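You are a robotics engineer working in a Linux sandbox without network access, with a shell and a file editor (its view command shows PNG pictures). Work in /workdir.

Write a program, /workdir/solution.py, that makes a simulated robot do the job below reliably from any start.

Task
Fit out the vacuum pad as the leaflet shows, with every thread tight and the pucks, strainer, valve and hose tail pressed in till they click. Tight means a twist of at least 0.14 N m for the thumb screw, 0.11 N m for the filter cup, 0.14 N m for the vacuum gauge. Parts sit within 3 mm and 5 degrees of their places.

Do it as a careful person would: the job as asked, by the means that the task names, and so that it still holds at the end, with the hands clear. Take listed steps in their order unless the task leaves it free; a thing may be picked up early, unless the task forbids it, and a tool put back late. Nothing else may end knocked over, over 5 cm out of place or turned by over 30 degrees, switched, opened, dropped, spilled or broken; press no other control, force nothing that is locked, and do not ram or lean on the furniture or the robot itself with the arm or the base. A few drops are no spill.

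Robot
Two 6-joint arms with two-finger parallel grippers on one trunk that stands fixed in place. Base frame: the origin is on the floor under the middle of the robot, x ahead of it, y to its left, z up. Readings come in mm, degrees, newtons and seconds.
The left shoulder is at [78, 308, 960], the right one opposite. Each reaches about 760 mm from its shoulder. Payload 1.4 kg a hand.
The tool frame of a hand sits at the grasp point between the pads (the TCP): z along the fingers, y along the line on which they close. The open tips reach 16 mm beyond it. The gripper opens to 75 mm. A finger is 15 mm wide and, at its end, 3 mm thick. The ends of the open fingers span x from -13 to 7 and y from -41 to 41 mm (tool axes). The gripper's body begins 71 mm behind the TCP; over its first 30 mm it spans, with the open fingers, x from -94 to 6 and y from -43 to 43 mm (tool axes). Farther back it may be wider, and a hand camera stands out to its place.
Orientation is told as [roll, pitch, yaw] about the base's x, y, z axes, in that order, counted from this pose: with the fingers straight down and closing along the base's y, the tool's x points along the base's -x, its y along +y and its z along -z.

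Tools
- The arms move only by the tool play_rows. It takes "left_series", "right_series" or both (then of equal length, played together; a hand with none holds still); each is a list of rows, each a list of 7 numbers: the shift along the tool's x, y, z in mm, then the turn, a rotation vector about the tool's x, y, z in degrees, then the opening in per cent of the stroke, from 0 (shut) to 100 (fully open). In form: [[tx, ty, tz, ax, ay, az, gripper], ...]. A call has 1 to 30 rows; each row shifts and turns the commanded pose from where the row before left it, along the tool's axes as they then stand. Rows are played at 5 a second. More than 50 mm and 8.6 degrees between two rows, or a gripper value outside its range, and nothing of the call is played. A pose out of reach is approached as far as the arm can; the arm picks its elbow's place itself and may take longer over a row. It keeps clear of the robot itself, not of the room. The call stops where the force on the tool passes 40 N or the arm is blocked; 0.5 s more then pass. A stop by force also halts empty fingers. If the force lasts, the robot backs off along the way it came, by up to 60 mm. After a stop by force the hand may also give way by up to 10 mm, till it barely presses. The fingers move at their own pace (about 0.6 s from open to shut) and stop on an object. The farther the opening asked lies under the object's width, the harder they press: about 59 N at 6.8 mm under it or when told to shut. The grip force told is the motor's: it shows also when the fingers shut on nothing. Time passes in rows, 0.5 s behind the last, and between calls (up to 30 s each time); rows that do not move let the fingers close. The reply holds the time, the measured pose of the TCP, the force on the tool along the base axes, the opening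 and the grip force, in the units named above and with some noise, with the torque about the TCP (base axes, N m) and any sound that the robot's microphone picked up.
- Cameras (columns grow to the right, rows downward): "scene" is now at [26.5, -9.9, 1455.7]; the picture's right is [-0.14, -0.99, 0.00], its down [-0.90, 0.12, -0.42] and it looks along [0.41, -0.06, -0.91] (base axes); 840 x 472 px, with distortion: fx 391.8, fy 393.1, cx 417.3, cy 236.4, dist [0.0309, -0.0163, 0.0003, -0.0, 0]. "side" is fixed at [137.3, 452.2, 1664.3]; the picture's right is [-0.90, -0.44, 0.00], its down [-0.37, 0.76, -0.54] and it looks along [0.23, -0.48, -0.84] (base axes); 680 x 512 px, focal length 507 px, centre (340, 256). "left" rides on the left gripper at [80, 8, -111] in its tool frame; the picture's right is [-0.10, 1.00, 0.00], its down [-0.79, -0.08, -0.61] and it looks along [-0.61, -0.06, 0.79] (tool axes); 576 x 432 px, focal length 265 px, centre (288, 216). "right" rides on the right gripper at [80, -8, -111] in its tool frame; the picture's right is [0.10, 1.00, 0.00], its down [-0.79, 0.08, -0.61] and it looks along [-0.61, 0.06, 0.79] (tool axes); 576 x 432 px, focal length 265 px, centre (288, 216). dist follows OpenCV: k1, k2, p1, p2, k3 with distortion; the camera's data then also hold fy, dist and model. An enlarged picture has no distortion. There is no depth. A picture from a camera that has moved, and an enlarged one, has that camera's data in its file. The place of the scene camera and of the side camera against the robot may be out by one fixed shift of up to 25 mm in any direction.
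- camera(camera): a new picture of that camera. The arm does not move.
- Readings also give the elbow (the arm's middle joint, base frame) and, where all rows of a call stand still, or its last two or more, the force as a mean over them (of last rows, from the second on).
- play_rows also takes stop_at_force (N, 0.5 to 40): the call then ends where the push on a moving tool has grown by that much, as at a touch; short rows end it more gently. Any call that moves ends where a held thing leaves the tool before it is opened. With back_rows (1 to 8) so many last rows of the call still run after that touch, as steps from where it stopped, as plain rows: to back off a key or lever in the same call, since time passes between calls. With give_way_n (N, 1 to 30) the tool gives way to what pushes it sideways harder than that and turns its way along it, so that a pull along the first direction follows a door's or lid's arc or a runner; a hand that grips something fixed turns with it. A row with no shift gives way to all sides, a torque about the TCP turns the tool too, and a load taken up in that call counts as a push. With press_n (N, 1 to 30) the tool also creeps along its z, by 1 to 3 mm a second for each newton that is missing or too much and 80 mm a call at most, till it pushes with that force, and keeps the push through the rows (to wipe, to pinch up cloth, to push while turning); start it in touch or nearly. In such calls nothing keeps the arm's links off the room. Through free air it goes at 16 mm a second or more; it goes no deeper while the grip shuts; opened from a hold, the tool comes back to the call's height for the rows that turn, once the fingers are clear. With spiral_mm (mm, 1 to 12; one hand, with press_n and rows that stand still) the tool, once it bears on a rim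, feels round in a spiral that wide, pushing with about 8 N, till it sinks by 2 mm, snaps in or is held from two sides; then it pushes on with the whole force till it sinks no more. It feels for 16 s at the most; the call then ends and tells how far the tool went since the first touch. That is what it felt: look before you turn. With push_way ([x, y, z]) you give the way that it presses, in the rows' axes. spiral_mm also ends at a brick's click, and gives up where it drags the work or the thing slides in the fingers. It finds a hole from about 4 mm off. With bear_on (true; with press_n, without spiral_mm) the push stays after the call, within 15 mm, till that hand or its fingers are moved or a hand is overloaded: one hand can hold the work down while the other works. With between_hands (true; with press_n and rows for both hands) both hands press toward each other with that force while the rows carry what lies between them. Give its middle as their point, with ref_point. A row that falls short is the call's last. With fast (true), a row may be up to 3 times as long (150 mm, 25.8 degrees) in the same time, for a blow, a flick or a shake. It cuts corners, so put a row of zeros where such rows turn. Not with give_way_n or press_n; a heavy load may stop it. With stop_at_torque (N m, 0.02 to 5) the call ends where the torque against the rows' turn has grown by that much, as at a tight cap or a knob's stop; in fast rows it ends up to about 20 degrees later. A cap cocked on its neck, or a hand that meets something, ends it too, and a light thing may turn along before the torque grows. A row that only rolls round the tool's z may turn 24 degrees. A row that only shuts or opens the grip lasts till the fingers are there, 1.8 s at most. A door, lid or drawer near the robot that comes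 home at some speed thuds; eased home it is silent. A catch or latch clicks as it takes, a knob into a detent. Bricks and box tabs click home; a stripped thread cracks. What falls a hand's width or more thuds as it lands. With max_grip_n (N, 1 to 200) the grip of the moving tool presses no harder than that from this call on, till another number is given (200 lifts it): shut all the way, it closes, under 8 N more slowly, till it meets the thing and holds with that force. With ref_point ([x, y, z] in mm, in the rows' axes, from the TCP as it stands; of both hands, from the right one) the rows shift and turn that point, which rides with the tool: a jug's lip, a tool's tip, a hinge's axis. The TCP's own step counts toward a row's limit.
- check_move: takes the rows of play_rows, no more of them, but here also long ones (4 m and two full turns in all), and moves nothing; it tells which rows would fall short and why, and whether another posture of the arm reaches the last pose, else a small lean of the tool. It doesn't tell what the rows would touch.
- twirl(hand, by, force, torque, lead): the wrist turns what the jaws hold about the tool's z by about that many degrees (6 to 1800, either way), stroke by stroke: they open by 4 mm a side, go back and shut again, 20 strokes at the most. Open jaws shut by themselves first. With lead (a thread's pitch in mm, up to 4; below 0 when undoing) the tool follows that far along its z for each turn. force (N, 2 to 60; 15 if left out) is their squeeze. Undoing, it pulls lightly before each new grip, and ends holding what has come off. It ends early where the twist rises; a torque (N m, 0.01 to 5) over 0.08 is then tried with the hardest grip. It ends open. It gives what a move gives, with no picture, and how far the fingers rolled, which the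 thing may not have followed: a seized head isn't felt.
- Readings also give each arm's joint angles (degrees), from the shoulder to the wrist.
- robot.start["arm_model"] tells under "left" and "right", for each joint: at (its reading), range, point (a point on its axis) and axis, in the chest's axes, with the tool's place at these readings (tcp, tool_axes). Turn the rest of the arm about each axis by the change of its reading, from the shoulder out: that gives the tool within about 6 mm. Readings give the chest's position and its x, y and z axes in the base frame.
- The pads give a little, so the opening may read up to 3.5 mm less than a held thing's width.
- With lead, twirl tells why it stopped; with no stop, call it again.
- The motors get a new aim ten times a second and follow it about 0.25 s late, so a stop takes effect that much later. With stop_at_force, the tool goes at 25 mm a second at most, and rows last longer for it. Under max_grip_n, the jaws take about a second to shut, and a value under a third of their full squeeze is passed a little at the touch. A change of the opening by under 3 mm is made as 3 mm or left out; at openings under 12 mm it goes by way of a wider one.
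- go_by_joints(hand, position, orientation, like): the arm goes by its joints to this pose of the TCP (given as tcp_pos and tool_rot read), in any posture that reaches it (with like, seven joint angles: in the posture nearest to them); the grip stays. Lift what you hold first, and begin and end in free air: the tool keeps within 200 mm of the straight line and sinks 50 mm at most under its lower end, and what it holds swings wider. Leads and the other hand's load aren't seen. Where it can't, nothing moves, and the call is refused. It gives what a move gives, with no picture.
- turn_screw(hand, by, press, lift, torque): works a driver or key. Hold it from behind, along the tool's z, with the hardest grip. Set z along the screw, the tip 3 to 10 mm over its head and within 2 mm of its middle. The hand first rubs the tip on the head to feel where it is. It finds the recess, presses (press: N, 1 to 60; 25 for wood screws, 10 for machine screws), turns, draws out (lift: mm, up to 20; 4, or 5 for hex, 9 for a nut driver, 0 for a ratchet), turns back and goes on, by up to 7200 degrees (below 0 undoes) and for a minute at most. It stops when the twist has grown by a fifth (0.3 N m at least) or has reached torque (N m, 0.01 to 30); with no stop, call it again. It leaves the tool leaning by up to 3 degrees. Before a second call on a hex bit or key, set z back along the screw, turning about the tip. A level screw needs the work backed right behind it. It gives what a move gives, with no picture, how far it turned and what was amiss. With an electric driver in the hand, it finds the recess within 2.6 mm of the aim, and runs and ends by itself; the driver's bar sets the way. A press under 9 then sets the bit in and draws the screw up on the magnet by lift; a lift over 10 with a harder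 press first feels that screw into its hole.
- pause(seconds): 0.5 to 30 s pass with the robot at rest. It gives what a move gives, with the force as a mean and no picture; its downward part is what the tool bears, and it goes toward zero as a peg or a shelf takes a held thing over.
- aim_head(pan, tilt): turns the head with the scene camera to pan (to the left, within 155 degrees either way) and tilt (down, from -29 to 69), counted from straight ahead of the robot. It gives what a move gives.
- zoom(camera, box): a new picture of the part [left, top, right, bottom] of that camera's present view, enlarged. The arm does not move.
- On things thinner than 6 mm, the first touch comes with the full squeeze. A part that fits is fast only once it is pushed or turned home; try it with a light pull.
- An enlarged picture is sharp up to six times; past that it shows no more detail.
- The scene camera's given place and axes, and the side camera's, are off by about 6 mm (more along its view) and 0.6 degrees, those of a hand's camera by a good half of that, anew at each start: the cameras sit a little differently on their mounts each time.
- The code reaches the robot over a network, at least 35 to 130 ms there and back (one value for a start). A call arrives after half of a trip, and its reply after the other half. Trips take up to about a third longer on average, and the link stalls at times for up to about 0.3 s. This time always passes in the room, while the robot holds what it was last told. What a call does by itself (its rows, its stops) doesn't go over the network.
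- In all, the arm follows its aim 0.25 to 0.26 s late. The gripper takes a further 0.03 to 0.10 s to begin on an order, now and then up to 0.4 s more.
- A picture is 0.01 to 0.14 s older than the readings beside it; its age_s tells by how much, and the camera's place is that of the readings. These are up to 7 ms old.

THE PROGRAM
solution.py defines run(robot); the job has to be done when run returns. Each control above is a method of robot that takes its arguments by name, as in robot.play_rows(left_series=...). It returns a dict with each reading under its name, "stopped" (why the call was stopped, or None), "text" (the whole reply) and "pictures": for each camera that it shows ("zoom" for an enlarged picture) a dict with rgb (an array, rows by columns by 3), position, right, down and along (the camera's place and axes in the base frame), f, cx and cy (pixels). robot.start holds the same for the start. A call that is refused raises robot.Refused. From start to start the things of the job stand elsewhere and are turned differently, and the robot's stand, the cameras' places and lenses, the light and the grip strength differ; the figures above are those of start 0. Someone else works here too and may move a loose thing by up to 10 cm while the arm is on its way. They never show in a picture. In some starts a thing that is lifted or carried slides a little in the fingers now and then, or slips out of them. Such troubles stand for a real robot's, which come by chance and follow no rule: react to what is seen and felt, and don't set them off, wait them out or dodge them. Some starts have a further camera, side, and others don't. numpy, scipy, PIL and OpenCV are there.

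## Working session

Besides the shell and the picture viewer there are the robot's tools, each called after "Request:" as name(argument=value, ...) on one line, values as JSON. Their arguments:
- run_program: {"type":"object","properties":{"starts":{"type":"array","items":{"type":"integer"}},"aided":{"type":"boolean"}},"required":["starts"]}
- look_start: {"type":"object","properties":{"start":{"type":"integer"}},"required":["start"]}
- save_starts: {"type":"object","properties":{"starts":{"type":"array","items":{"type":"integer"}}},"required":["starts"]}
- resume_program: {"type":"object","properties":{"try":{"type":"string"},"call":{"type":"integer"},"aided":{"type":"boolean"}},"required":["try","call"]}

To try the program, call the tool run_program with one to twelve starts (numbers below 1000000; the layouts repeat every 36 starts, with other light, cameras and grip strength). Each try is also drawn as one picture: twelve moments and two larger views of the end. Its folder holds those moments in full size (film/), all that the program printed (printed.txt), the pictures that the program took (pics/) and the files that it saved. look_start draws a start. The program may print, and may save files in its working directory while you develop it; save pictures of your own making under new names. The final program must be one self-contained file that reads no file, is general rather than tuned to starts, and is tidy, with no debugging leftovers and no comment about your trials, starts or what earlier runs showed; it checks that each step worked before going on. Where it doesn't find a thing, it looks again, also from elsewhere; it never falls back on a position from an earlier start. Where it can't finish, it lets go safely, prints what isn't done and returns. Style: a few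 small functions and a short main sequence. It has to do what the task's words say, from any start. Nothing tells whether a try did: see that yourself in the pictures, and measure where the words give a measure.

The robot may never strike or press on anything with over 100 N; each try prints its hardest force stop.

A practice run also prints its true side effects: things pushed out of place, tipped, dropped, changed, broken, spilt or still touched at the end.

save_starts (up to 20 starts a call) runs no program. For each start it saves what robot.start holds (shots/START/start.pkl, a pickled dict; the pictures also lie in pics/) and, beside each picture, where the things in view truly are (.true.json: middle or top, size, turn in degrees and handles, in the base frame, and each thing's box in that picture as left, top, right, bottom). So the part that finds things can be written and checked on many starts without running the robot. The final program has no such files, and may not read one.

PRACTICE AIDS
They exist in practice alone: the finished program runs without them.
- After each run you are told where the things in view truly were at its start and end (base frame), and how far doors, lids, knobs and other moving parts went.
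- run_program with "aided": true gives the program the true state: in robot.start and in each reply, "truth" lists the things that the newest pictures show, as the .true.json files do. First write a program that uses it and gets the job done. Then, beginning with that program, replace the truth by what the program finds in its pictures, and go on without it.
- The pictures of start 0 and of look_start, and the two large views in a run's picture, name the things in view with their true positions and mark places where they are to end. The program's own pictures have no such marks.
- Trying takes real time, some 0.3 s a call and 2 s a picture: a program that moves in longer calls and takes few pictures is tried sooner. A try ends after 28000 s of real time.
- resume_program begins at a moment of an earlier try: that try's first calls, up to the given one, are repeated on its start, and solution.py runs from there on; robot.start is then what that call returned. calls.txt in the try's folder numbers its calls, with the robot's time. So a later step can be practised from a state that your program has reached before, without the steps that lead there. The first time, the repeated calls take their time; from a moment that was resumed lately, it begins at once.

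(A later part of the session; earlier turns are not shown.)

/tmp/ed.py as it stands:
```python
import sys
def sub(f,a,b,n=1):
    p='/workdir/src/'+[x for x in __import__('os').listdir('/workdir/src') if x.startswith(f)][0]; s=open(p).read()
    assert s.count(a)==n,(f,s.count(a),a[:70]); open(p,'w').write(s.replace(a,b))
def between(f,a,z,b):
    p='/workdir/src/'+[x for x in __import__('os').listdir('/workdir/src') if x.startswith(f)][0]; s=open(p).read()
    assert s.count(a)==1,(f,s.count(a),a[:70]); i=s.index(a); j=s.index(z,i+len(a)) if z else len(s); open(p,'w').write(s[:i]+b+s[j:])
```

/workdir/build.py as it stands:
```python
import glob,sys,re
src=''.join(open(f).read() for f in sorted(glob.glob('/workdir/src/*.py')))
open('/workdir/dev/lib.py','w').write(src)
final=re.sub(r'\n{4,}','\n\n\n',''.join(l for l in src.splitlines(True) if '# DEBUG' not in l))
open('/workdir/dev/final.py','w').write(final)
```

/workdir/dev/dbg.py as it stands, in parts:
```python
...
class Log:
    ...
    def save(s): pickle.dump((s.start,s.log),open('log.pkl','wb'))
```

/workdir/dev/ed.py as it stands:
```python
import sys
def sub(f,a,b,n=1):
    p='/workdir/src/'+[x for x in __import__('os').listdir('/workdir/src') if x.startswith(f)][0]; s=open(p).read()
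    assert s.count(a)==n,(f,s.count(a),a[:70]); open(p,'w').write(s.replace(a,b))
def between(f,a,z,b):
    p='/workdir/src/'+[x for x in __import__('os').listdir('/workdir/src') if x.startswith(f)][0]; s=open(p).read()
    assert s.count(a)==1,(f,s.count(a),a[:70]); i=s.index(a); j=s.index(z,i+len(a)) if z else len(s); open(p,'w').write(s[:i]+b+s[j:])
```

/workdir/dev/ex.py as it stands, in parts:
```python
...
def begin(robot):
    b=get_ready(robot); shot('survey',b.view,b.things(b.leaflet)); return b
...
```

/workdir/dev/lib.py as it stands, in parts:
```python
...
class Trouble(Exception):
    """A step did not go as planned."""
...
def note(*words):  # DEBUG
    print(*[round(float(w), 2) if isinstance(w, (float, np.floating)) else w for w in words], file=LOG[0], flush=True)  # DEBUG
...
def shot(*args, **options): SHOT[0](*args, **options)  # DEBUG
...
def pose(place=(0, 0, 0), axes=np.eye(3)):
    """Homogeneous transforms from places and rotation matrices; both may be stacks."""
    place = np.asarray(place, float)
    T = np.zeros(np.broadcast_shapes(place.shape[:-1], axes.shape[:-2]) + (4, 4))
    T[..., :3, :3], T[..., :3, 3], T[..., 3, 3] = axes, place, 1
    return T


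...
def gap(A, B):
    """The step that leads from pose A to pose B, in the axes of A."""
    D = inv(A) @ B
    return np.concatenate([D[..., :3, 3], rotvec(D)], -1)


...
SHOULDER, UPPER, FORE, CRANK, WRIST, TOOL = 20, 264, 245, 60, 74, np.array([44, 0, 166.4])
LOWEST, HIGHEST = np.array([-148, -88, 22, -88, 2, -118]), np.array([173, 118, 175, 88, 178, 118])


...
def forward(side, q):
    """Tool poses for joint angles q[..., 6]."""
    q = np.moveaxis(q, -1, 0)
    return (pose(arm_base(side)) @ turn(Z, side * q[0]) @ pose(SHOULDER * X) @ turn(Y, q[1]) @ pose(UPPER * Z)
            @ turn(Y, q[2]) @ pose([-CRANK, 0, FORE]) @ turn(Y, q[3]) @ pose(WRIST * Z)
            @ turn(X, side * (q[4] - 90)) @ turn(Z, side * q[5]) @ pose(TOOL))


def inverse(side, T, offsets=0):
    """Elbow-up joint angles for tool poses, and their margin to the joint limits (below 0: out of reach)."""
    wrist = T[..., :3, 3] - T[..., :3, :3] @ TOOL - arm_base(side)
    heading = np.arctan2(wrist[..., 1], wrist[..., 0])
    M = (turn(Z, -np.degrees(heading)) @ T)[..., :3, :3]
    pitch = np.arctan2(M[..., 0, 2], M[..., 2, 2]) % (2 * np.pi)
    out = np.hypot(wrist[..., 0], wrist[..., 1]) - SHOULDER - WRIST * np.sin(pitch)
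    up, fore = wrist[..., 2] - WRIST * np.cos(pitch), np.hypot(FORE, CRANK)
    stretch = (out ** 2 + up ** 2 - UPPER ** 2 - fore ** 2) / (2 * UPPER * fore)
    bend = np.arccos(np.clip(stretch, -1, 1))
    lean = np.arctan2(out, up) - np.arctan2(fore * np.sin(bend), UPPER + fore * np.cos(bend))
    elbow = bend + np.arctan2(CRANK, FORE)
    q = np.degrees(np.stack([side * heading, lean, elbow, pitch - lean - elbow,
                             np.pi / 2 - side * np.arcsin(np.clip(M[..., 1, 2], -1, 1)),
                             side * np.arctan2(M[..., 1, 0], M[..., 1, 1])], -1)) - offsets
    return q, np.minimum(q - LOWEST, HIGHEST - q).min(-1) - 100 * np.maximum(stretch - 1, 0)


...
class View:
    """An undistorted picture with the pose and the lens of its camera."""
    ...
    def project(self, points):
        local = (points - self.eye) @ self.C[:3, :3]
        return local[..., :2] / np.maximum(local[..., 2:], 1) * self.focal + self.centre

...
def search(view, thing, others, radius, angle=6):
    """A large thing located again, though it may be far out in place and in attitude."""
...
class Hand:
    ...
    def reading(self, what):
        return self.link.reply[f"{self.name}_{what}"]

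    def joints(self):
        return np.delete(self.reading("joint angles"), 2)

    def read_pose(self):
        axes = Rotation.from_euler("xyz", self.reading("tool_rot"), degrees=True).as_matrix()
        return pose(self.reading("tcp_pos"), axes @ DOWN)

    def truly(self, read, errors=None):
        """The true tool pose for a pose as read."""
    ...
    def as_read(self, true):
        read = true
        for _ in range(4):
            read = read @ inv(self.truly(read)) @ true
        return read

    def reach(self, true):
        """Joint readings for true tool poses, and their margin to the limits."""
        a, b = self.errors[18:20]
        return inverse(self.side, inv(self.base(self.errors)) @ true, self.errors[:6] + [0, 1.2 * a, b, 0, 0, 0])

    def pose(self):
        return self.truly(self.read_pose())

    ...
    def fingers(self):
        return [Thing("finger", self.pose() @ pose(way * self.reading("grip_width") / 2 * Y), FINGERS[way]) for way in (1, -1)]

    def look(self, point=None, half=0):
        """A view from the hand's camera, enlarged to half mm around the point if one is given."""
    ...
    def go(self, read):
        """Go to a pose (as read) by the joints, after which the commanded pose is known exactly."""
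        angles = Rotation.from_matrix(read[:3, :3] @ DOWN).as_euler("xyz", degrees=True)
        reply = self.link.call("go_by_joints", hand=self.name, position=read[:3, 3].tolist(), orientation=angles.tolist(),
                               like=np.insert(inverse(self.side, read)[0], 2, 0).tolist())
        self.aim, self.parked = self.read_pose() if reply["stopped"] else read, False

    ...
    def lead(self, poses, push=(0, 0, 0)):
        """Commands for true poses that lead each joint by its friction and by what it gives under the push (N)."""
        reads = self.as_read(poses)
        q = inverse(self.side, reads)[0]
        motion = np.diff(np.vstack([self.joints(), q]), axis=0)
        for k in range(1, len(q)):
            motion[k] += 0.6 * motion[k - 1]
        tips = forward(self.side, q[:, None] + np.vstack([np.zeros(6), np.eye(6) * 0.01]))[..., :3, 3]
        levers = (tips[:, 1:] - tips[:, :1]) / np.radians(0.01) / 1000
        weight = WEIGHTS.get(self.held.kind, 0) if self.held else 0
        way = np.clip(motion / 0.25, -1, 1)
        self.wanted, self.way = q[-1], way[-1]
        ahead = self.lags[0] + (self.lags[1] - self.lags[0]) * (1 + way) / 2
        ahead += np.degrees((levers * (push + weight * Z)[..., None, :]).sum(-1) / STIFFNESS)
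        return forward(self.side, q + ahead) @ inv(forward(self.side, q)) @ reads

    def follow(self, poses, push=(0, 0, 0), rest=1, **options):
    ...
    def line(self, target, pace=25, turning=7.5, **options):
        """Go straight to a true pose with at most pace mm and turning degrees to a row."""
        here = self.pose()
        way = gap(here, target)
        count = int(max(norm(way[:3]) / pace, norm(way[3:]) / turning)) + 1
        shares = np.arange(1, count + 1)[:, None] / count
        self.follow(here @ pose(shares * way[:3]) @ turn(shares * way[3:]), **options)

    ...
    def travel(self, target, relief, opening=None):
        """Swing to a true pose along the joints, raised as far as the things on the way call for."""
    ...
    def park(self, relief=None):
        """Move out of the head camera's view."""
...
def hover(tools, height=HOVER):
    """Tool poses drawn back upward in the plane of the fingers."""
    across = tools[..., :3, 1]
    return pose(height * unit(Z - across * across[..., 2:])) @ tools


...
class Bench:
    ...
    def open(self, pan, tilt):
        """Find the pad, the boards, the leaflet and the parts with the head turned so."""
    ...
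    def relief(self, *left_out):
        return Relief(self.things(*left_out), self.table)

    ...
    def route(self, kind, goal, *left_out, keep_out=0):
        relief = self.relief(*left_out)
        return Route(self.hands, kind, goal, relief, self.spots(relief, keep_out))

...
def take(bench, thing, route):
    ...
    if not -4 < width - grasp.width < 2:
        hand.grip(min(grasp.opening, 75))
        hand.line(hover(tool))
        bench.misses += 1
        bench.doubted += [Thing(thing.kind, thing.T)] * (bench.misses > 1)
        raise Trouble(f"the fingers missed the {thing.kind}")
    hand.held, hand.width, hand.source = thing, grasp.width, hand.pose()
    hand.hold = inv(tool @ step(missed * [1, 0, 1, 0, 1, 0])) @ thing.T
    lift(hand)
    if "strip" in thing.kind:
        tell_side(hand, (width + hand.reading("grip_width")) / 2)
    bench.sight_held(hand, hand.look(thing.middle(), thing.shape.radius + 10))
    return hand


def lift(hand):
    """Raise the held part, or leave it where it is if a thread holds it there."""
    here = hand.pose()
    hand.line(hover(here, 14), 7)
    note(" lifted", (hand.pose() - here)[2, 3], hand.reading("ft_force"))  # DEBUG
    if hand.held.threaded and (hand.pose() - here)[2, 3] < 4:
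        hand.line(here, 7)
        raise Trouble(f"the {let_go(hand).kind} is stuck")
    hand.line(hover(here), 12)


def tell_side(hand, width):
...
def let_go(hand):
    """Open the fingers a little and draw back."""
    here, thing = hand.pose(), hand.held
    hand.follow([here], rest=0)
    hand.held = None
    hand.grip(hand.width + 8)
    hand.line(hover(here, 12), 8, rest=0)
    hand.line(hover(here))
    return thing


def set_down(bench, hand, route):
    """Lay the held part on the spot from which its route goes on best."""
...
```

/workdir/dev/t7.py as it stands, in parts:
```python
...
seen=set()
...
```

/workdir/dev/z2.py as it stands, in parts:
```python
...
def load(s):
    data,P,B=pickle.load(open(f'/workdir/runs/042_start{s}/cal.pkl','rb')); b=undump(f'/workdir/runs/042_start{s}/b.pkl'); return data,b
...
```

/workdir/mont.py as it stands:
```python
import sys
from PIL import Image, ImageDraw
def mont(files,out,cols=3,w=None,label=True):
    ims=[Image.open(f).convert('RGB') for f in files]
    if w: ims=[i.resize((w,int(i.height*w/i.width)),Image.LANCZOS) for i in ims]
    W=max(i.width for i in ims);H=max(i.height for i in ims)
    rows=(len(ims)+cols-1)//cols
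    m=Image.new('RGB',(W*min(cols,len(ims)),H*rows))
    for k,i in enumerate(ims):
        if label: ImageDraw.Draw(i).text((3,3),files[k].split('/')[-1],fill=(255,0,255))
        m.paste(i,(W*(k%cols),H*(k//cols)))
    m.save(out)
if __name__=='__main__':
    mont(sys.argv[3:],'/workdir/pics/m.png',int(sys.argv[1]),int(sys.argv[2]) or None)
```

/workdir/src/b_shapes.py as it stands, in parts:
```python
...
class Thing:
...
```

View /workdir/pics/m.png

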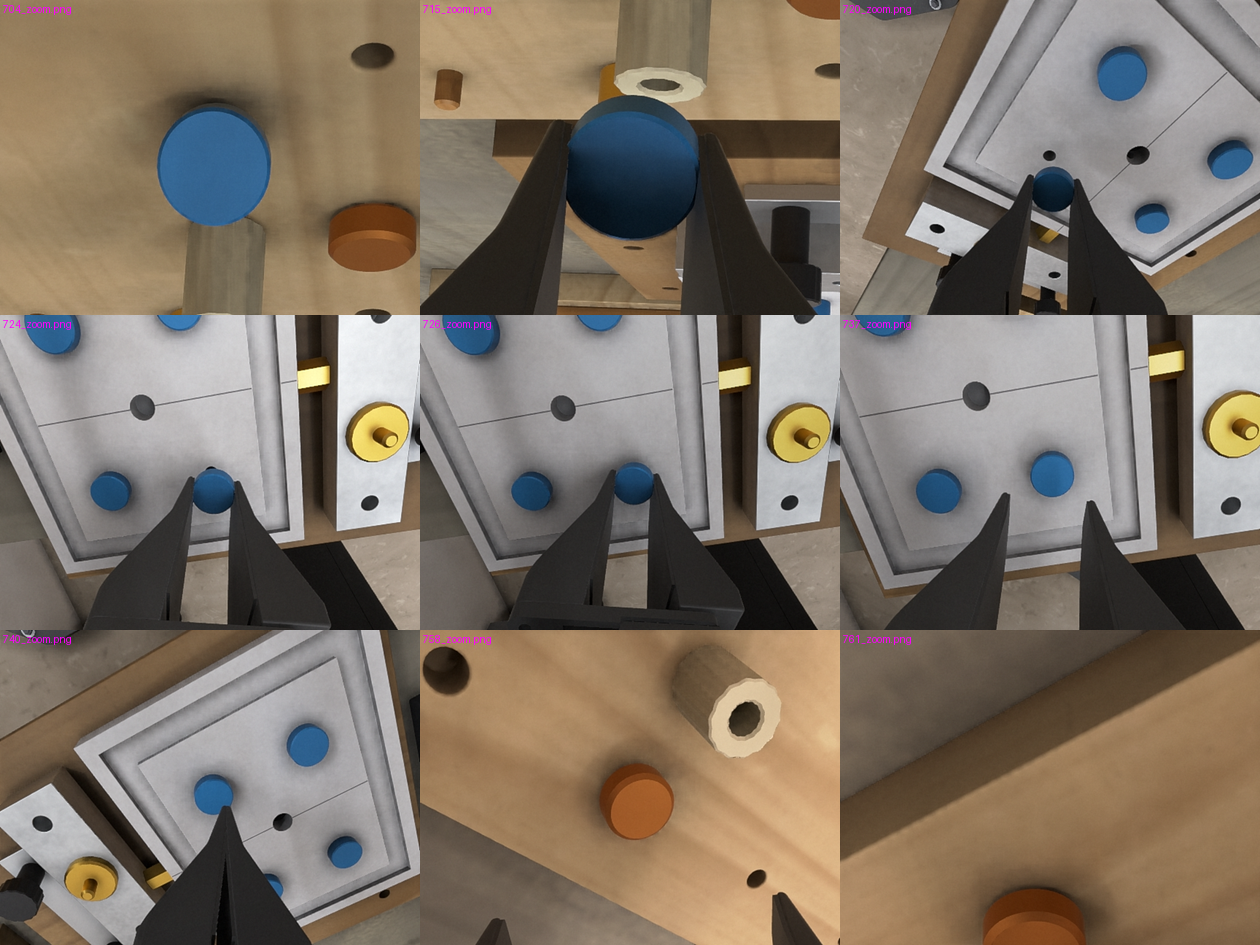

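```bash
cd /workdir/runs/055_start1; cat pics/761_zoom.json; echo; cat > /tmp/a.py <<'EOF'
import sys,json; sys.path.insert(0,'/workdir/dev')
from ex import *
s=-1
axes = np.array([[0.0973 * s, -0.7875, -0.6086], [0.9952, 0.0768 * s, 0.0597 * s], [0, -0.6116, 0.7912]])
mount = pose([80.5, -8 * s, -111], Rotation.from_matrix(axes).as_matrix())
for n in 758,761:
    d=json.load(open('pics/%d_zoom.json'%n)); C=pose(d['position'],Rotation.from_matrix(np.column_stack([d['right'],d['down'],d['along']])).as_matrix())
    T=C@inv(mount); print(T[:3,3],T[:3,:3].round(2).tolist(),inverse(s,T))
    v=View(np.zeros((432,576,3)),C,d['f'],np.array([d['cx'],d['cy']])); print(v.project(np.array([420,-145,766.])))
EOF
OMP_NUM_THREADS=1 python3 /tmp/a.py; cd /workdir; python3 - <<'EOF'
from PIL import Image
im=Image.open('/workdir/runs/055_start1/film/11_1007s.png'); print(im.size); im.resize((im.width*2,im.height*2)).save('/workdir/pics/m.png')
EOF
```

```text
{"position": [311.4, -95.0, 898.8], "right": [0.515, 0.856, -0.0464], "down": [0.4365, -0.2153, 0.8736], "along": [0.7378, -0.4701, -0.4845], "f": 1326.7, "cx": 310.5, "cy": 686.8, "age_s": 0.048}
[ 393.2 -151.   825.1] [[0.73, 0.67, 0.11], [0.65, -0.64, -0.41], [-0.2, 0.37, -0.91]] (array([ 55.5,  51.7,  68.5,  36. ,  82. , -79. ]), np.float64(39.02656977327871))
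[250.5 129.7]
[ 410.9 -158.8  828.9] [[-0.84, 0.43, 0.32], [0.37, 0.9, -0.24], [-0.39, -0.08, -0.92]] (array([52.4, 70.9, 28.2, 58.2, 96. , 26.3]), np.float64(6.190747980045536))
[462.8 229.9]
(640, 400)
```

View /workdir/pics/m.png

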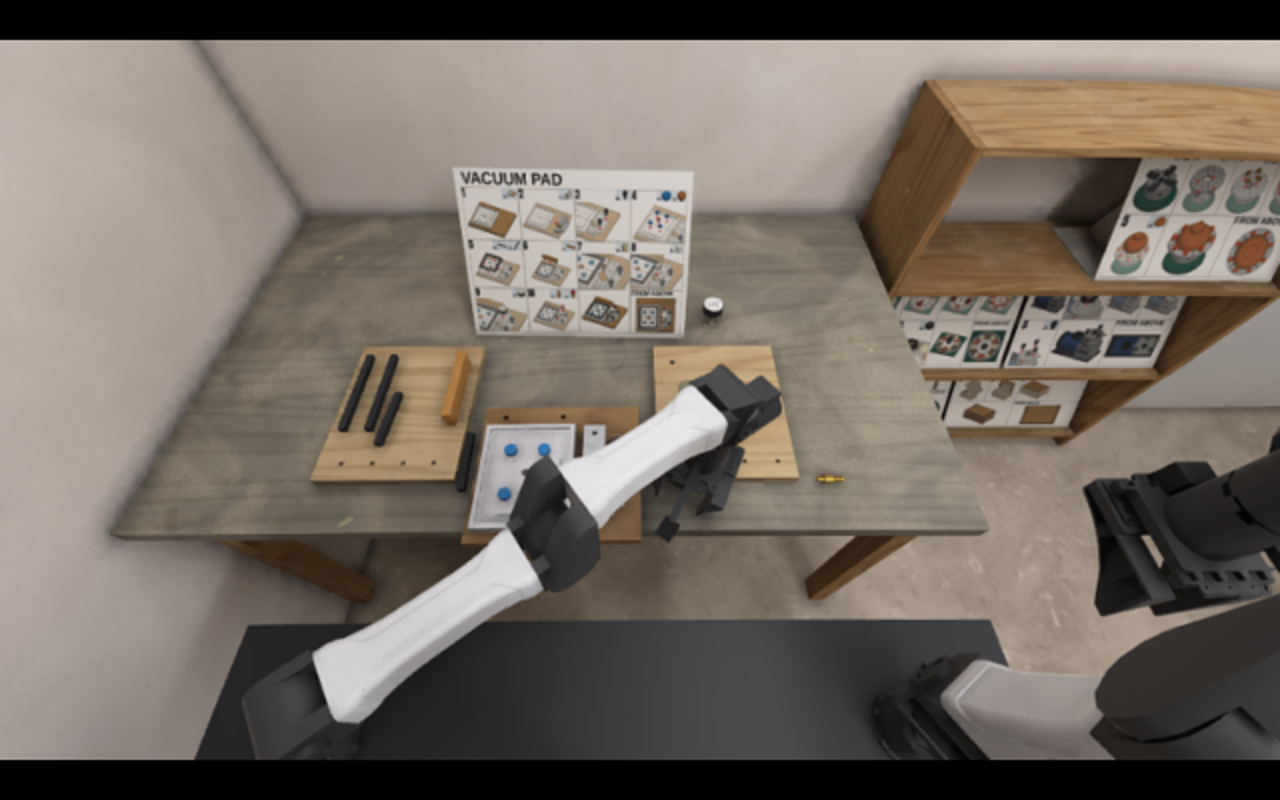

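```bash
cd /workdir; cp solution.py dev/final_055.py; cat > solution.py <<'EOF'
import sys,json; sys.path.insert(0,'/workdir/dev')
from ex import *
@safe
def run(robot):
    b=begin(robot); h=b.hands[0]
    note('errors',h.errors)
    Ts=[]
    for n in 758,761:
        d=json.load(open('/workdir/runs/055_start1/pics/%d_zoom.json'%n)); C=pose(d['position'],Rotation.from_matrix(np.column_stack([d['right'],d['down'],d['along']])).as_matrix())
        Ts.append(C@inv(h.mount))
    call=b.link.call
    def spy(control,**k):
        r=call(control,**k)
        if 'left_tcp_pos' in r:
            note(control,r['time'],'joints',h.joints(),'ik',inverse(-1,h.read_pose())[0],'aim',inverse(-1,h.aim)[0],'gap',gap(h.aim,h.read_pose()),'F',np.array(h.reading('ft_force')),r['stopped'])
        return r
    b.link.call=spy
    s=[t for t in b.loose if t.kind=='strainer'][0]
    board=b.boards[1]
    def see():
        v=h.look(); seen=search(v,Thing(board.kind,board.T),h.fingers(),55); note('board',seen.quality,gap(board.T,seen.T)); shot('whole',v,[board,s],others=h.fingers())
    for dq in 6,0,-3:
        h.travel(h.truly(Ts[0]),b.relief(),60); see()
        q=inverse(-1,Ts[1])[0]+dq*np.array([0,-0.5,1,-0.5,0,0])
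        target=h.truly(forward(-1,q)); note('target',target[:3,3],q,inverse(-1,h.as_read(target))[0],h.reach(target))
        h.travel(target,b.relief(),35); see()
        h.width=35
        try: let_go(h)
        except Trouble as e:
            note('trouble',e)
            h.go(pose([0,60,90])@h.read_pose())
        h.park(b.relief())
EOF
```

```text
(no output)
```

Request:
run_program(starts=[1], aided=true)

```text
start 1: the program ran to its end; ended at 182 s after 122 calls; force stops 0; side effects: none; picture: runs/056_start1/film.png
truly, at the start (base frame, mm): vacuum pad middle [530.0, 110.0, 758.0], turned -90.0 degrees; long seal strip middle [560.0, 480.0, 764.0], turned -90.0 degrees; long seal strip middle [560.0, 436.0, 764.0], turned -90.0 degrees; short seal strip middle [503.0, 408.0, 764.0], turned -94.0 degrees; short seal strip middle [428.0, 266.0, 746.0], turned 92.0 degrees; wooden fence middle [560.0, 300.0, 770.0], turned 0.0 degrees; manifold block middle [560.0, -211.0, 778.0], turned -90.0 degrees; filter cartridge middle [453.0, -142.0, 770.0], turned 97.0 degrees; thumb screw middle [420.0, -200.0, 767.0], turned -90.0 degrees; thumb screw middle [505.0, -321.0, 748.0], turned -82.0 degrees; bronze strainer middle [420.0, -145.0, 758.0], turned -90.0 degrees; support puck middle [397.0, 529.0, 748.0], turned -126.0 degrees; support puck middle [420.0, 465.0, 757.0], turned -179.0 degrees; support puck middle [353.0, 455.0, 748.0], turned 41.0 degrees; support puck middle [569.0, 533.0, 748.0], turned 101.0 degrees; filter cup middle [542.0, -112.0, 778.0], turned 75.0 degrees
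truly, at the end (base frame, mm): vacuum pad middle [530.0, 110.0, 758.0], turned -90.0 degrees; long seal strip middle [560.0, 480.0, 764.0], turned -90.0 degrees; long seal strip middle [560.0, 436.0, 764.0], turned -90.0 degrees; short seal strip middle [503.0, 408.0, 764.0], turned -94.0 degrees; short seal strip middle [428.0, 266.0, 746.0], turned 92.0 degrees; wooden fence middle [560.0, 300.0, 770.0], turned 0.0 degrees; manifold block middle [560.0, -211.0, 778.0], turned -90.0 degrees; filter cartridge middle [453.0, -142.0, 770.0], turned 97.0 degrees; thumb screw middle [420.0, -200.0, 767.0], turned -90.0 degrees; thumb screw middle [505.0, -321.0, 748.0], turned -82.0 degrees; bronze strainer middle [420.0, -145.0, 758.0], turned -90.0 degrees; support puck middle [397.0, 529.0, 748.0], turned -126.0 degrees; support puck middle [420.0, 465.0, 757.0], turned -179.0 degrees; support puck middle [353.0, 455.0, 748.0], turned 41.0 degrees; support puck middle [569.0, 533.0, 748.0], turned 101.0 degrees; filter cup middle [542.0, -112.0, 778.0], turned 75.0 degrees
cpu 39
```

```bash
cd /workdir; sed -n '/^errors/,$p' runs/056_start1/log.txt | cut -c1-260
```

```text
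errors [-0.1 -1.  -0.   4.6  3.2  1.5 -3.5  8.2 -3.5  0.  -0.5 -0.3  1.6  0.1 -1.7 -0.3  0.2  0.3  0.5  0.1  1.1  0.3]
play_rows 125.6 joints [ 55.5  52.1  67.4  36.4  81.8 -79.1] ik [ 55.5  52.1  67.4  36.4  81.8 -79.2] aim [ 55.7  52.5  67.9  35.6  81.5 -79.3] gap [ 2.   2.5 -5.1 -0.2  0.4 -0.3] F [ 1.   0.3 -0.4] None
go_by_joints 126.4 joints [ 55.6  52.2  67.3  36.2  81.8 -79.1] ik [ 55.6  52.2  67.2  36.3  81.8 -79.1] aim [ 55.7  52.5  67.9  35.6  81.5 -79.3] gap [ 0.6  3.6 -4.7 -0.3  0.3 -0.3] F [-0.1 -0.5 -0.3] None
board 0.59 [-2.2 -2.6 -1.1 -0.9  0.1  0.2]
   #2 whole
target [ 399.1 -125.3  823.3] [52.4 67.9 34.2 55.2 96.  26.3] [52.4 67.9 34.2 55.2 96.  26.3] (array([52.4, 68. , 34.2, 55.6, 96. , 26.3]), np.float64(12.188985790741626))
play_rows 130.1 joints [52.4 68.1 34.5 55.3 96.2 26.4] ik [52.5 68.1 34.4 55.4 96.2 26.4] aim [52.2 68.6 33.7 55.6 96.5 26.6] gap [ 1.8 -2.4 -1.9  0.3  0.2  0.5] F [-3.3  4.5 -0.4] None
go_by_joints 130.9 joints [52.4 67.9 33.9 55.2 96.2 26.4] ik [52.4 68.1 33.7 55.4 96.2 26.4] aim [52.2 68.6 33.7 55.6 96.5 26.6] gap [-2.5 -4.  -4.8  0.7 -0.5  0.3] F [-1.4  3.1  0.1] None
anchor left [-4.3 -1.6 -2.9  0.3 -0.7 -0.1]
board 0.73 [ 4.4 -1.6  0.2 -0.   0.1  0.4]
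   #3 whole
play_rows 132.6 joints [52.5 68.3 32.7 56.1 96.2 26.4] ik [52.5 68.5 32.4 56.4 96.2 26.4] aim [52.5 68.5 33.3 55.7 96.3 26.5] gap [-2.4 -0.9 -3.9  0.2 -0.2  0.1] F [-3.3  3.3  0.2] None
play_rows 133.6 joints [52.6 68.8 32.9 56.  96.2 26.4] ik [52.6 68.7 33.2 55.8 96.2 26.4] aim [52.5 68.5 33.3 55.7 96.3 26.5] gap [ 1.6 -0.7  1.1 -0.   0.2  0.2] F [ 1.2 -1.7  0.1] None
play_rows 134.8 joints [52.5 67.8 30.5 58.4 96.2 26.3] ik [52.5 67.9 30.5 58.5 96.2 26.4] aim [52.4 68.6 29.4 59.  96.2 26.4] gap [-0.  -1.2 -1.8  0.2 -0.2  0.1] F [-3.9  4.8 -0.9] None
play_rows 135.9 joints [52.4 71.1 22.4 66.9 96.2 26.4] ik [52.4 71.2 22.1 67.1 96.1 26.3] aim [52.4 73.4 13.8 70.6 96.2 26.5] gap [17.5  5.9 14.3 -1.   2.4  0.5] F [-6.3  7.8 -2. ] None
SHORT ["left hand out of reach, approached as far as the arm can: row 2 (row 2: the arm can't take that pose from this posture; short by 8.0 mm and 0.0 degrees)"] 3 ['run', 'run', 'let_go', 'line', 'follow']
trouble the left arm is at its limit
go_by_joints 137.0 joints [48.4 51.6 38.9 69.7 95.1 22.8] ik [48.4 51.7 38.6 70.  95.1 22.8] aim [52.4 71.2 22.1 67.1 96.1 26.3] gap [ -8.2  47.6 -97.9  -0.4   0.1  -0.3] F [ 1.9 -3.2  1.1] None
play_rows 140.6 joints [-53.1 -10.4 108.8  80.9  90.  -53.4] ik [-53.1 -10.4 108.8  80.9  90.  -53.5] aim [-53.5 -10.9 109.8  81.3  89.5 -53.7] gap [-3.6  4.6 -2.7 -1.  -0.1  0.3] F [0.5 1.  1.7] None
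go_by_joints 141.4 joints [-53.2 -10.6 109.2  81.   90.  -53.5] ik [-53.2 -10.6 109.2  81.1  90.  -53.5] aim [-53.5 -10.9 109.8  81.3  89.5 -53.7] gap [-2.   3.1 -1.7 -0.7  0.1  0.2] F [1.5 1.7 0.4] None
play_rows 145.5 joints [ 55.4  51.5  68.8  35.9  81.8 -79.1] ik [ 55.4  51.5  68.7  36.   81.8 -79.2] aim [ 55.7  52.4  68.1  35.5  81.5 -79.3] gap [ 3.7 -0.8 -5.6  0.1  0.4 -0.5] F [-2.2  3.7 -0.5] None
go_by_joints 146.3 joints [ 55.5  51.6  68.7  35.8  81.8 -79.1] ik [ 55.5  51.5  68.7  35.8  81.8 -79.1] aim [ 55.7  52.4  68.1  35.5  81.5 -79.3] gap [ 2.4 -0.7 -4.8  0.   0.4 -0.4] F [-1.   0.4  1. ] None
board 0.58 [-2.9 -2.3 -2.4 -1.6 -0.2  0.5]
   #4 whole
target [ 401.6 -128.6  823.4] [52.4 70.9 28.2 58.2 96.  26.3] [52.4 70.9 28.2 58.2 96.  26.3] (array([52.4, 71.1, 28.2, 58.6, 96. , 26.3]), np.float64(6.189750359608247))
play_rows 149.9 joints [52.4 70.7 28.6 58.1 95.8 26.3] ik [52.4 70.6 28.9 58.  95.9 26.3] aim [52.2 71.6 27.7 58.6 96.4 26.6] gap [-0.4 -3.7 -4.6  0.8 -0.1  0.5] F [-3.8  4.  -0.4] None
go_by_joints 150.7 joints [52.4 71.5 29.9 58.5 95.8 26.3] ik [52.4 71.4 30.1 58.4 95.9 26.3] aim [52.2 71.6 27.7 58.6 96.4 26.6] gap [11.8  1.1  5.7 -0.2  2.   0.7] F [-1.3  1.8 -0.9] None
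anchor left [12.2  4.9 10.2 -1.1  2.1  0.2]
board 0.71 [ 6.8 -4.1  2.4 -0.1 -0.1  0.3]
   #5 whole
play_rows 152.5 joints [52.4 71.7 30.5 58.3 95.7 26.2] ik [52.3 71.9 30.2 58.6 95.7 26.2] aim [52.4 71.1 30.4 58.2 96.  26.3] gap [ 5.2  1.2  5.4 -0.2  1.   0.2] F [ 2.4 -3.4  0. ] None
play_rows 153.5 joints [52.4 71.5 31.  58.1 95.8 26.2] ik [52.4 71.3 31.4 57.9 95.8 26.2] aim [52.4 71.1 30.4 58.2 96.  26.3] gap [ 6.1  1.   5.4 -0.3  0.9  0.3] F [ 0.5  0.  -0.5] None
play_rows 154.7 joints [52.4 71.3 26.6 60.7 95.8 26.2] ik [52.4 71.2 26.8 60.5 95.8 26.3] aim [52.4 73.  24.9 62.4 95.9 26.4] gap [-7.2 -3.6 -7.6  0.9 -1.6 -0. ] F [-2.5  3.   0.4] None
STOPPED play_rows 156.6 stopped in row 3 (left hand): the arm was blocked; the commanded pose is now the measured one
play_rows 156.6 joints [52.5 75.1 28.  67.2 95.7 26.4] ik [52.5 75.2 27.8 67.4 95.7 26.4] aim [52.4 74.9 13.8 71.7 96.  26.5] gap [56.3 20.7 51.3 -4.2  9.   1.2] F [ 1.6 -3.9 -0.3] stopped in row 3 (left hand): the arm was blocked; the commanded pose is now th
SHORT ["left hand out of reach, approached as far as the arm can: row 2 (row 2: the arm can't take that pose from this posture; short by 14.0 mm and 1.0 degrees)"] 3 ['run', 'run', 'let_go', 'line', 'follow']
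trouble stopped in row 3 (left hand): the arm was blocked; the commanded pose is now the measured one
go_by_joints 157.7 joints [48.4 53.2 50.8 66.8 95.4 22.5] ik [48.4 53.2 50.8 66.8 95.4 22.6] aim [52.5 75.2 27.8 67.4 95.7 26.4] gap [  9.4  55.2 -89.1  -0.6   0.6  -0.2] F [ 1.1 -2.2  1.1] None
play_rows 161.4 joints [-53.2 -10.2 108.5  81.2  90.1 -53.4] ik [-53.2 -10.2 108.5  81.2  90.1 -53.4] aim [-53.6 -10.9 109.8  81.2  89.5 -53.6] gap [-3.2  4.6 -3.5 -0.9  0.   0.1] F [1.1 1.5 2. ] None
go_by_joints 162.2 joints [-53.2 -10.4 109.4  81.3  90.1 -53.4] ik [-53.2 -10.4 109.4  81.3  90.1 -53.4] aim [-53.6 -10.9 109.8  81.2  89.5 -53.6] gap [-0.9  1.6 -0.5 -0.3  0.5  0.1] F [0.7 1.3 0.5] None
anchor left [ 2.3 -3.   3.   0.6  0.5  0. ]
play_rows 166.1 joints [ 55.6  51.1  69.2  36.   81.7 -78.9] ik [ 55.6  51.1  69.2  36.   81.7 -78.9] aim [ 55.7  52.4  68.   35.6  81.5 -79.2] gap [ 1.5 -2.7 -6.4  0.3  0.3 -0.5] F [-2.   1.7 -0.2] None
go_by_joints 166.9 joints [ 55.6  51.6  68.6  36.   81.7 -78.9] ik [ 55.6  51.6  68.5  36.1  81.7 -78.9] aim [ 55.7  52.4  68.   35.6  81.5 -79.2] gap [ 1.6 -1.2 -4.7  0.2  0.3 -0.5] F [-1.   2.3 -0.9] None
board 0.58 [-2.3 -2.2 -2.5 -1.4 -0.1  0.4]
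   #6 whole
target [ 402.6 -129.8  823.4] [52.4 72.4 25.2 59.7 96.  26.3] [52.4 72.4 25.2 59.7 96.  26.3] (array([52.4, 72.6, 25.2, 60.1, 96. , 26.3]), np.float64(3.1900520802714993))
play_rows 170.6 joints [52.4 72.4 25.2 59.1 96.  26.5] ik [52.4 72.3 25.5 58.9 96.  26.4] aim [52.2 73.2 24.6 60.  96.4 26.6] gap [-3.  -5.5 -3.7  1.  -0.8  0.3] F [-3.7  3.5 -0.7] None
go_by_joints 171.4 joints [52.4 72.1 25.7 59.8 96.  26.5] ik [52.4 72.3 25.4 60.  96.1 26.5] aim [52.2 73.2 24.6 60.  96.4 26.6] gap [ 0.2 -3.5 -4.9  0.5 -0.   0.3] F [-2.6  3.  -0.2] None
anchor left [ 3.2  1.9 -1.3 -0.5  0.8  0. ]
board 0.6 [ 29.8 -15.4   2.9   6.8   3.3   0.9]
   #7 whole
play_rows 173.1 joints [52.4 73.2 25.  60.  96.  26.4] ik [52.5 73.1 25.4 59.9 96.  26.5] aim [52.4 72.8 25.  60.  96.2 26.5] gap [ 3.3  0.2  3.8 -0.   0.5  0.1] F [ 2.6 -2.8 -0.4] None
play_rows 174.1 joints [52.5 72.9 26.  59.6 96.  26.4] ik [52.5 72.7 26.3 59.4 96.  26.4] aim [52.4 72.8 25.  60.  96.2 26.5] gap [ 4.5  0.4  4.3 -0.1  0.7  0.2] F [-0.2  0.9  0.3] None
STOPPED play_rows 175.9 stopped in row 3 (left hand): the arm was blocked; the commanded pose is now the measured one
play_rows 175.9 joints [52.5 76.9 25.3 66.3 95.8 26.5] ik [52.4 77.  25.2 66.4 95.8 26.5] aim [52.3 77.2 13.8 67.2 96.2 26.6] gap [52.3 19.7 35.2 -4.3  9.5  1.3] F [-0.3  1.3 -1. ] stopped in row 3 (left hand): the arm was blocked; the commanded pose is now th
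SHORT [] 3 ['run', 'run', 'let_go', 'line', 'follow']
trouble stopped in row 3 (left hand): the arm was blocked; the commanded pose is now the measured one
go_by_joints 177.1 joints [48.4 54.3 49.7 65.5 95.3 22.7] ik [48.4 54.3 49.7 65.5 95.3 22.6] aim [52.4 77.  25.2 66.4 95.8 26.5] gap [  7.8  54.1 -89.9  -0.8   1.1   0. ] F [ 2.2 -4.2  0.3] None
play_rows 180.7 joints [-53.  -10.2 108.5  80.9  90.2 -53.2] ik [-53.  -10.1 108.4  80.9  90.2 -53.2] aim [-53.6 -10.8 109.8  81.2  89.6 -53.6] gap [-4.5  5.3 -3.4 -1.1 -0.   0.2] F [1.3 1.8 1. ] None
go_by_joints 181.5 joints [-53.2 -10.5 109.5  81.   90.2 -53.3] ik [-53.2 -10.5 109.5  81.   90.1 -53.3] aim [-53.6 -10.8 109.8  81.2  89.6 -53.6] gap [-1.1  2.1 -0.3 -0.5  0.4  0.1] F [0.5 0.6 0.4] None
anchor left [ 3.4 -3.2  3.   0.6  0.4 -0.1]
```

```bash
cd /workdir/dev; cat > p_f.py <<'EOF'
from ed import *
sub('a_','''LOWEST, HIGHEST = np.array([-148, -88, 22, -88, 2, -118]), np.array([173, 118, 175, 88, 178, 118])
''','''LOWEST, HIGHEST = np.array([-148, -88, 28, -88, 2, -118]), np.array([173, 118, 175, 88, 178, 118])
STRETCH = 509  # from the shoulder to the wrist; an arm that is straighter than that is hard to guide
''')
sub('a_','''    """Elbow-up joint angles for tool poses, and their margin to the joint limits (below 0: out of reach)."""''',
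'''    """Elbow-up joint angles for tool poses, and their margin to the limits (below 0: out of reach)."""''')
sub('a_','''    stretch = (out ** 2 + up ** 2 - UPPER ** 2 - fore ** 2) / (2 * UPPER * fore)
    bend = np.arccos(np.clip(stretch, -1, 1))
''','''    span = np.hypot(out, up)
    bend = np.arccos(np.maximum((np.minimum(span, STRETCH + 2) ** 2 - UPPER ** 2 - fore ** 2) / (2 * UPPER * fore), -1))
''')
sub('a_','''    return q, np.minimum(q - LOWEST, HIGHEST - q).min(-1) - 100 * np.maximum(stretch - 1, 0)
''','''    return q, np.minimum(np.minimum(q - LOWEST, HIGHEST - q).min(-1), (STRETCH - span) / 2)
''')
sub('e_','''        reads = self.as_read(poses)
        q = inverse(self.side, reads)[0]
''','''        q = inverse(self.side, self.as_read(poses))[0]
''')
sub('e_','''        return forward(self.side, q + ahead) @ inv(forward(self.side, q)) @ reads
''','''        return forward(self.side, q + ahead)
''')
sub('h_','''        raise Trouble(f"the {let_go(hand).kind} is stuck")
    hand.line(hover(here), 12)
''','''        raise Trouble(f"the {let_go(hand).kind} is stuck")
    with contextlib.suppress(OutOfReach):
        hand.line(hover(here), 12)
''')
sub('h_','''    hand.line(hover(here, 12), 8, rest=0)
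    hand.line(hover(here))
    return thing
''','''    with contextlib.suppress(OutOfReach):
        hand.line(hover(here, 12), 8, rest=0)
        hand.line(hover(here))
    return thing
''')
sub('i_','''            lift(hand)
            set_down(bench, hand, bench.route(hand.held.kind, None, keep_out=200))
        elif not hand.parked:
            hand.width = min(hand.reading("grip_width"), 60)
            let_go(hand)
''','''            with contextlib.suppress(OutOfReach):
                lift(hand)
            set_down(bench, hand, bench.route(hand.held.kind, None, keep_out=200))
        elif not hand.parked:
            hand.width = min(hand.reading("grip_width"), 60)
            with contextlib.suppress(Trouble):
                let_go(hand)
''')
EOF
python3 p_f.py; cd /workdir; python3 build.py; cd dev; OMP_NUM_THREADS=1 python3 - <<'EOF'
from lib import *
np.set_printoptions(precision=2,suppress=True)
r=np.random.default_rng(0); q=r.uniform([-60,-20,32,-80,10,-110],[60,100,150,80,170,110],(2000,6))
for s in -1,1:
    T=forward(s,q); q2,m=inverse(s,T); ok=abs(q2-q).max(1)<1e-3; print(ok.mean(), abs(forward(s,q2)-T).max())
for e in 20,28,30,32,36,45,60: print(e,inverse(1,forward(1,np.array([0,60,e,50,90,0.]))))
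EOF
cd /workdir/runs/055_start21; python3 - <<'EOF'
import json,glob
L=[]
for f in sorted(glob.glob('pics/*.json'),key=lambda f:int(f.split('/')[1].split('_')[0])):
    d=json.load(open(f)); L.append((f,d['position']))
for k,(f,p) in enumerate(L):
    if p[2]>1300 and L[k-1][1][2]<1300: print('survey at',f,'after',[x[0][5:] for x in L[k-4:k]])
EOF
```

```text
0.9795 6.821210263296962e-13
0.9795 6.821210263296962e-13
20 (array([ 0.  , 55.06, 30.11, 44.83, 90.  ,  0.  ]), np.float64(-3.237674567292572))
28 (array([ 0.  , 58.97, 30.11, 48.92, 90.  ,  0.  ]), np.float64(-1.6308062891341137))
30 (array([ 0.  , 59.95, 30.11, 49.95, 90.  ,  0.  ]), np.float64(-1.0337777249589806))
32 (array([ 0., 60., 32., 50., 90.,  0.]), np.float64(-0.358953153358641))
36 (array([ 0., 60., 36., 50., 90.,  0.]), np.float64(1.2232367621494689))
45 (array([ 0., 60., 45., 50., 90.,  0.]), np.float64(5.90722252935339))
60 (array([ 0., 60., 60., 50., 90.,  0.]), np.float64(17.099133956986634))
survey at pics/000_scene.json after []
survey at pics/004_scene.json after ['000_left.json', '000_scene.json', '000_side.json', '000_right.json']
survey at pics/119_zoom.json after ['091_right.json', '094_right.json', '098_right.json', '104_zoom.json']
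survey at pics/146_zoom.json after ['126_zoom.json', '127_zoom.json', '128_zoom.json', '132_zoom.json']
survey at pics/1605_zoom.json after ['1472_zoom.json', '1475_zoom.json', '1566_zoom.json', '1569_zoom.json']
```

```bash
cd /workdir/runs/055_start21; sed -n 92,135p calls.txt | tr '\n' ';'; cat pics/104_zoom.json; cd /workdir; python3 mont.py 3 420 runs/055_start21/pics/{098_right,104_zoom,119_zoom,132_zoom,146_zoom}.png runs/055_start21/film/03*.png
```

```text
92 135.8 s play_rows;93 137.1 s play_rows;94 138.5 s play_rows;95 139.8 s play_rows;96 140.8 s play_rows;97 142.0 s play_rows;98 145.8 s play_rows;99 146.6 s go_by_joints;100 146.8 s zoom;101 146.9 s zoom;102 147.0 s zoom;103 147.1 s zoom;104 147.2 s zoom;105 147.3 s zoom;106 147.4 s zoom;107 147.5 s zoom;108 147.6 s zoom;109 147.7 s zoom;110 157.0 s play_rows;111 157.8 s go_by_joints;112 157.9 s zoom;113 159.1 s play_rows;114 160.7 s play_rows;115 162.4 s play_rows;116 164.5 s play_rows;117 167.7 s play_rows;118 168.7 s play_rows;119 169.9 s play_rows;120 171.0 s play_rows;121 172.2 s play_rows;122 176.3 s play_rows;123 177.1 s go_by_joints;124 177.3 s zoom;125 177.4 s zoom;126 177.5 s zoom;127 177.6 s zoom;128 177.7 s zoom;129 177.8 s zoom;130 178.0 s zoom;131 178.1 s zoom;132 178.2 s zoom;133 178.3 s zoom;134 186.2 s play_rows;135 187.1 s go_by_joints;{"position": [337.9, -148.2, 926.4], "right": [-0.9974, -0.0686, 0.0183], "down": [-0.044, 0.7995, 0.599], "along": [-0.0557, 0.5966, -0.8006], "f": 324.2, "cx": 296.6, "cy": 260.7, "age_s": 0.02}
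```

View /workdir/pics/m.png

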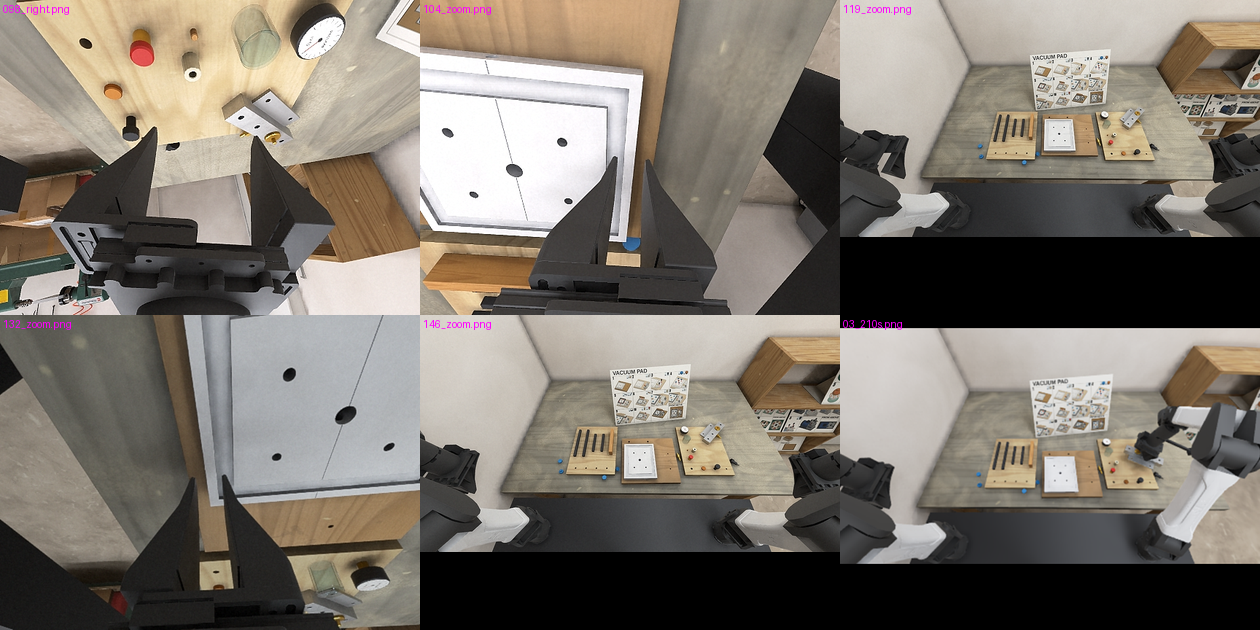

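```bash
cd /workdir/runs/055_start21; sed -n 80,99p calls.txt | tr '\n' ';'; echo; grep -h -B12 -A3 "^drag" ../045_start21/log.txt | cut -c1-200 | head -40; grep -l "STOPPED" ../0[45]*/log.txt | xargs grep -H STOPPED | cut -c1-200 | tail
```

```text
80 119.4 s play_rows;81 120.2 s go_by_joints;82 120.3 s camera;83 123.7 s play_rows;84 124.5 s go_by_joints;85 128.2 s play_rows;86 129.0 s go_by_joints;87 129.1 s zoom;88 130.1 s play_rows;89 131.7 s play_rows;90 132.7 s play_rows;91 134.1 s play_rows;92 135.8 s play_rows;93 137.1 s play_rows;94 138.5 s play_rows;95 139.8 s play_rows;96 140.8 s play_rows;97 142.0 s play_rows;98 145.8 s play_rows;99 146.6 s go_by_joints;
../049_start10/log.txt:STOPPED play_rows 2136.3 stopped in row 3 (left hand): the force on the tool passed its limit at 40 N (the readings are from after the stop); the commanded pose is now the measu
../049_start10/log.txt:STOPPED play_rows 2855.2 stopped in row 3 (left hand): the force on the tool passed its limit at 40 N (the readings are from after the stop); the commanded pose is now the measu
../056_start1/log.txt:STOPPED play_rows 156.6 stopped in row 3 (left hand): the arm was blocked; the commanded pose is now the measured one
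../056_start1/log.txt:STOPPED play_rows 175.9 stopped in row 3 (left hand): the arm was blocked; the commanded pose is now the measured one
```

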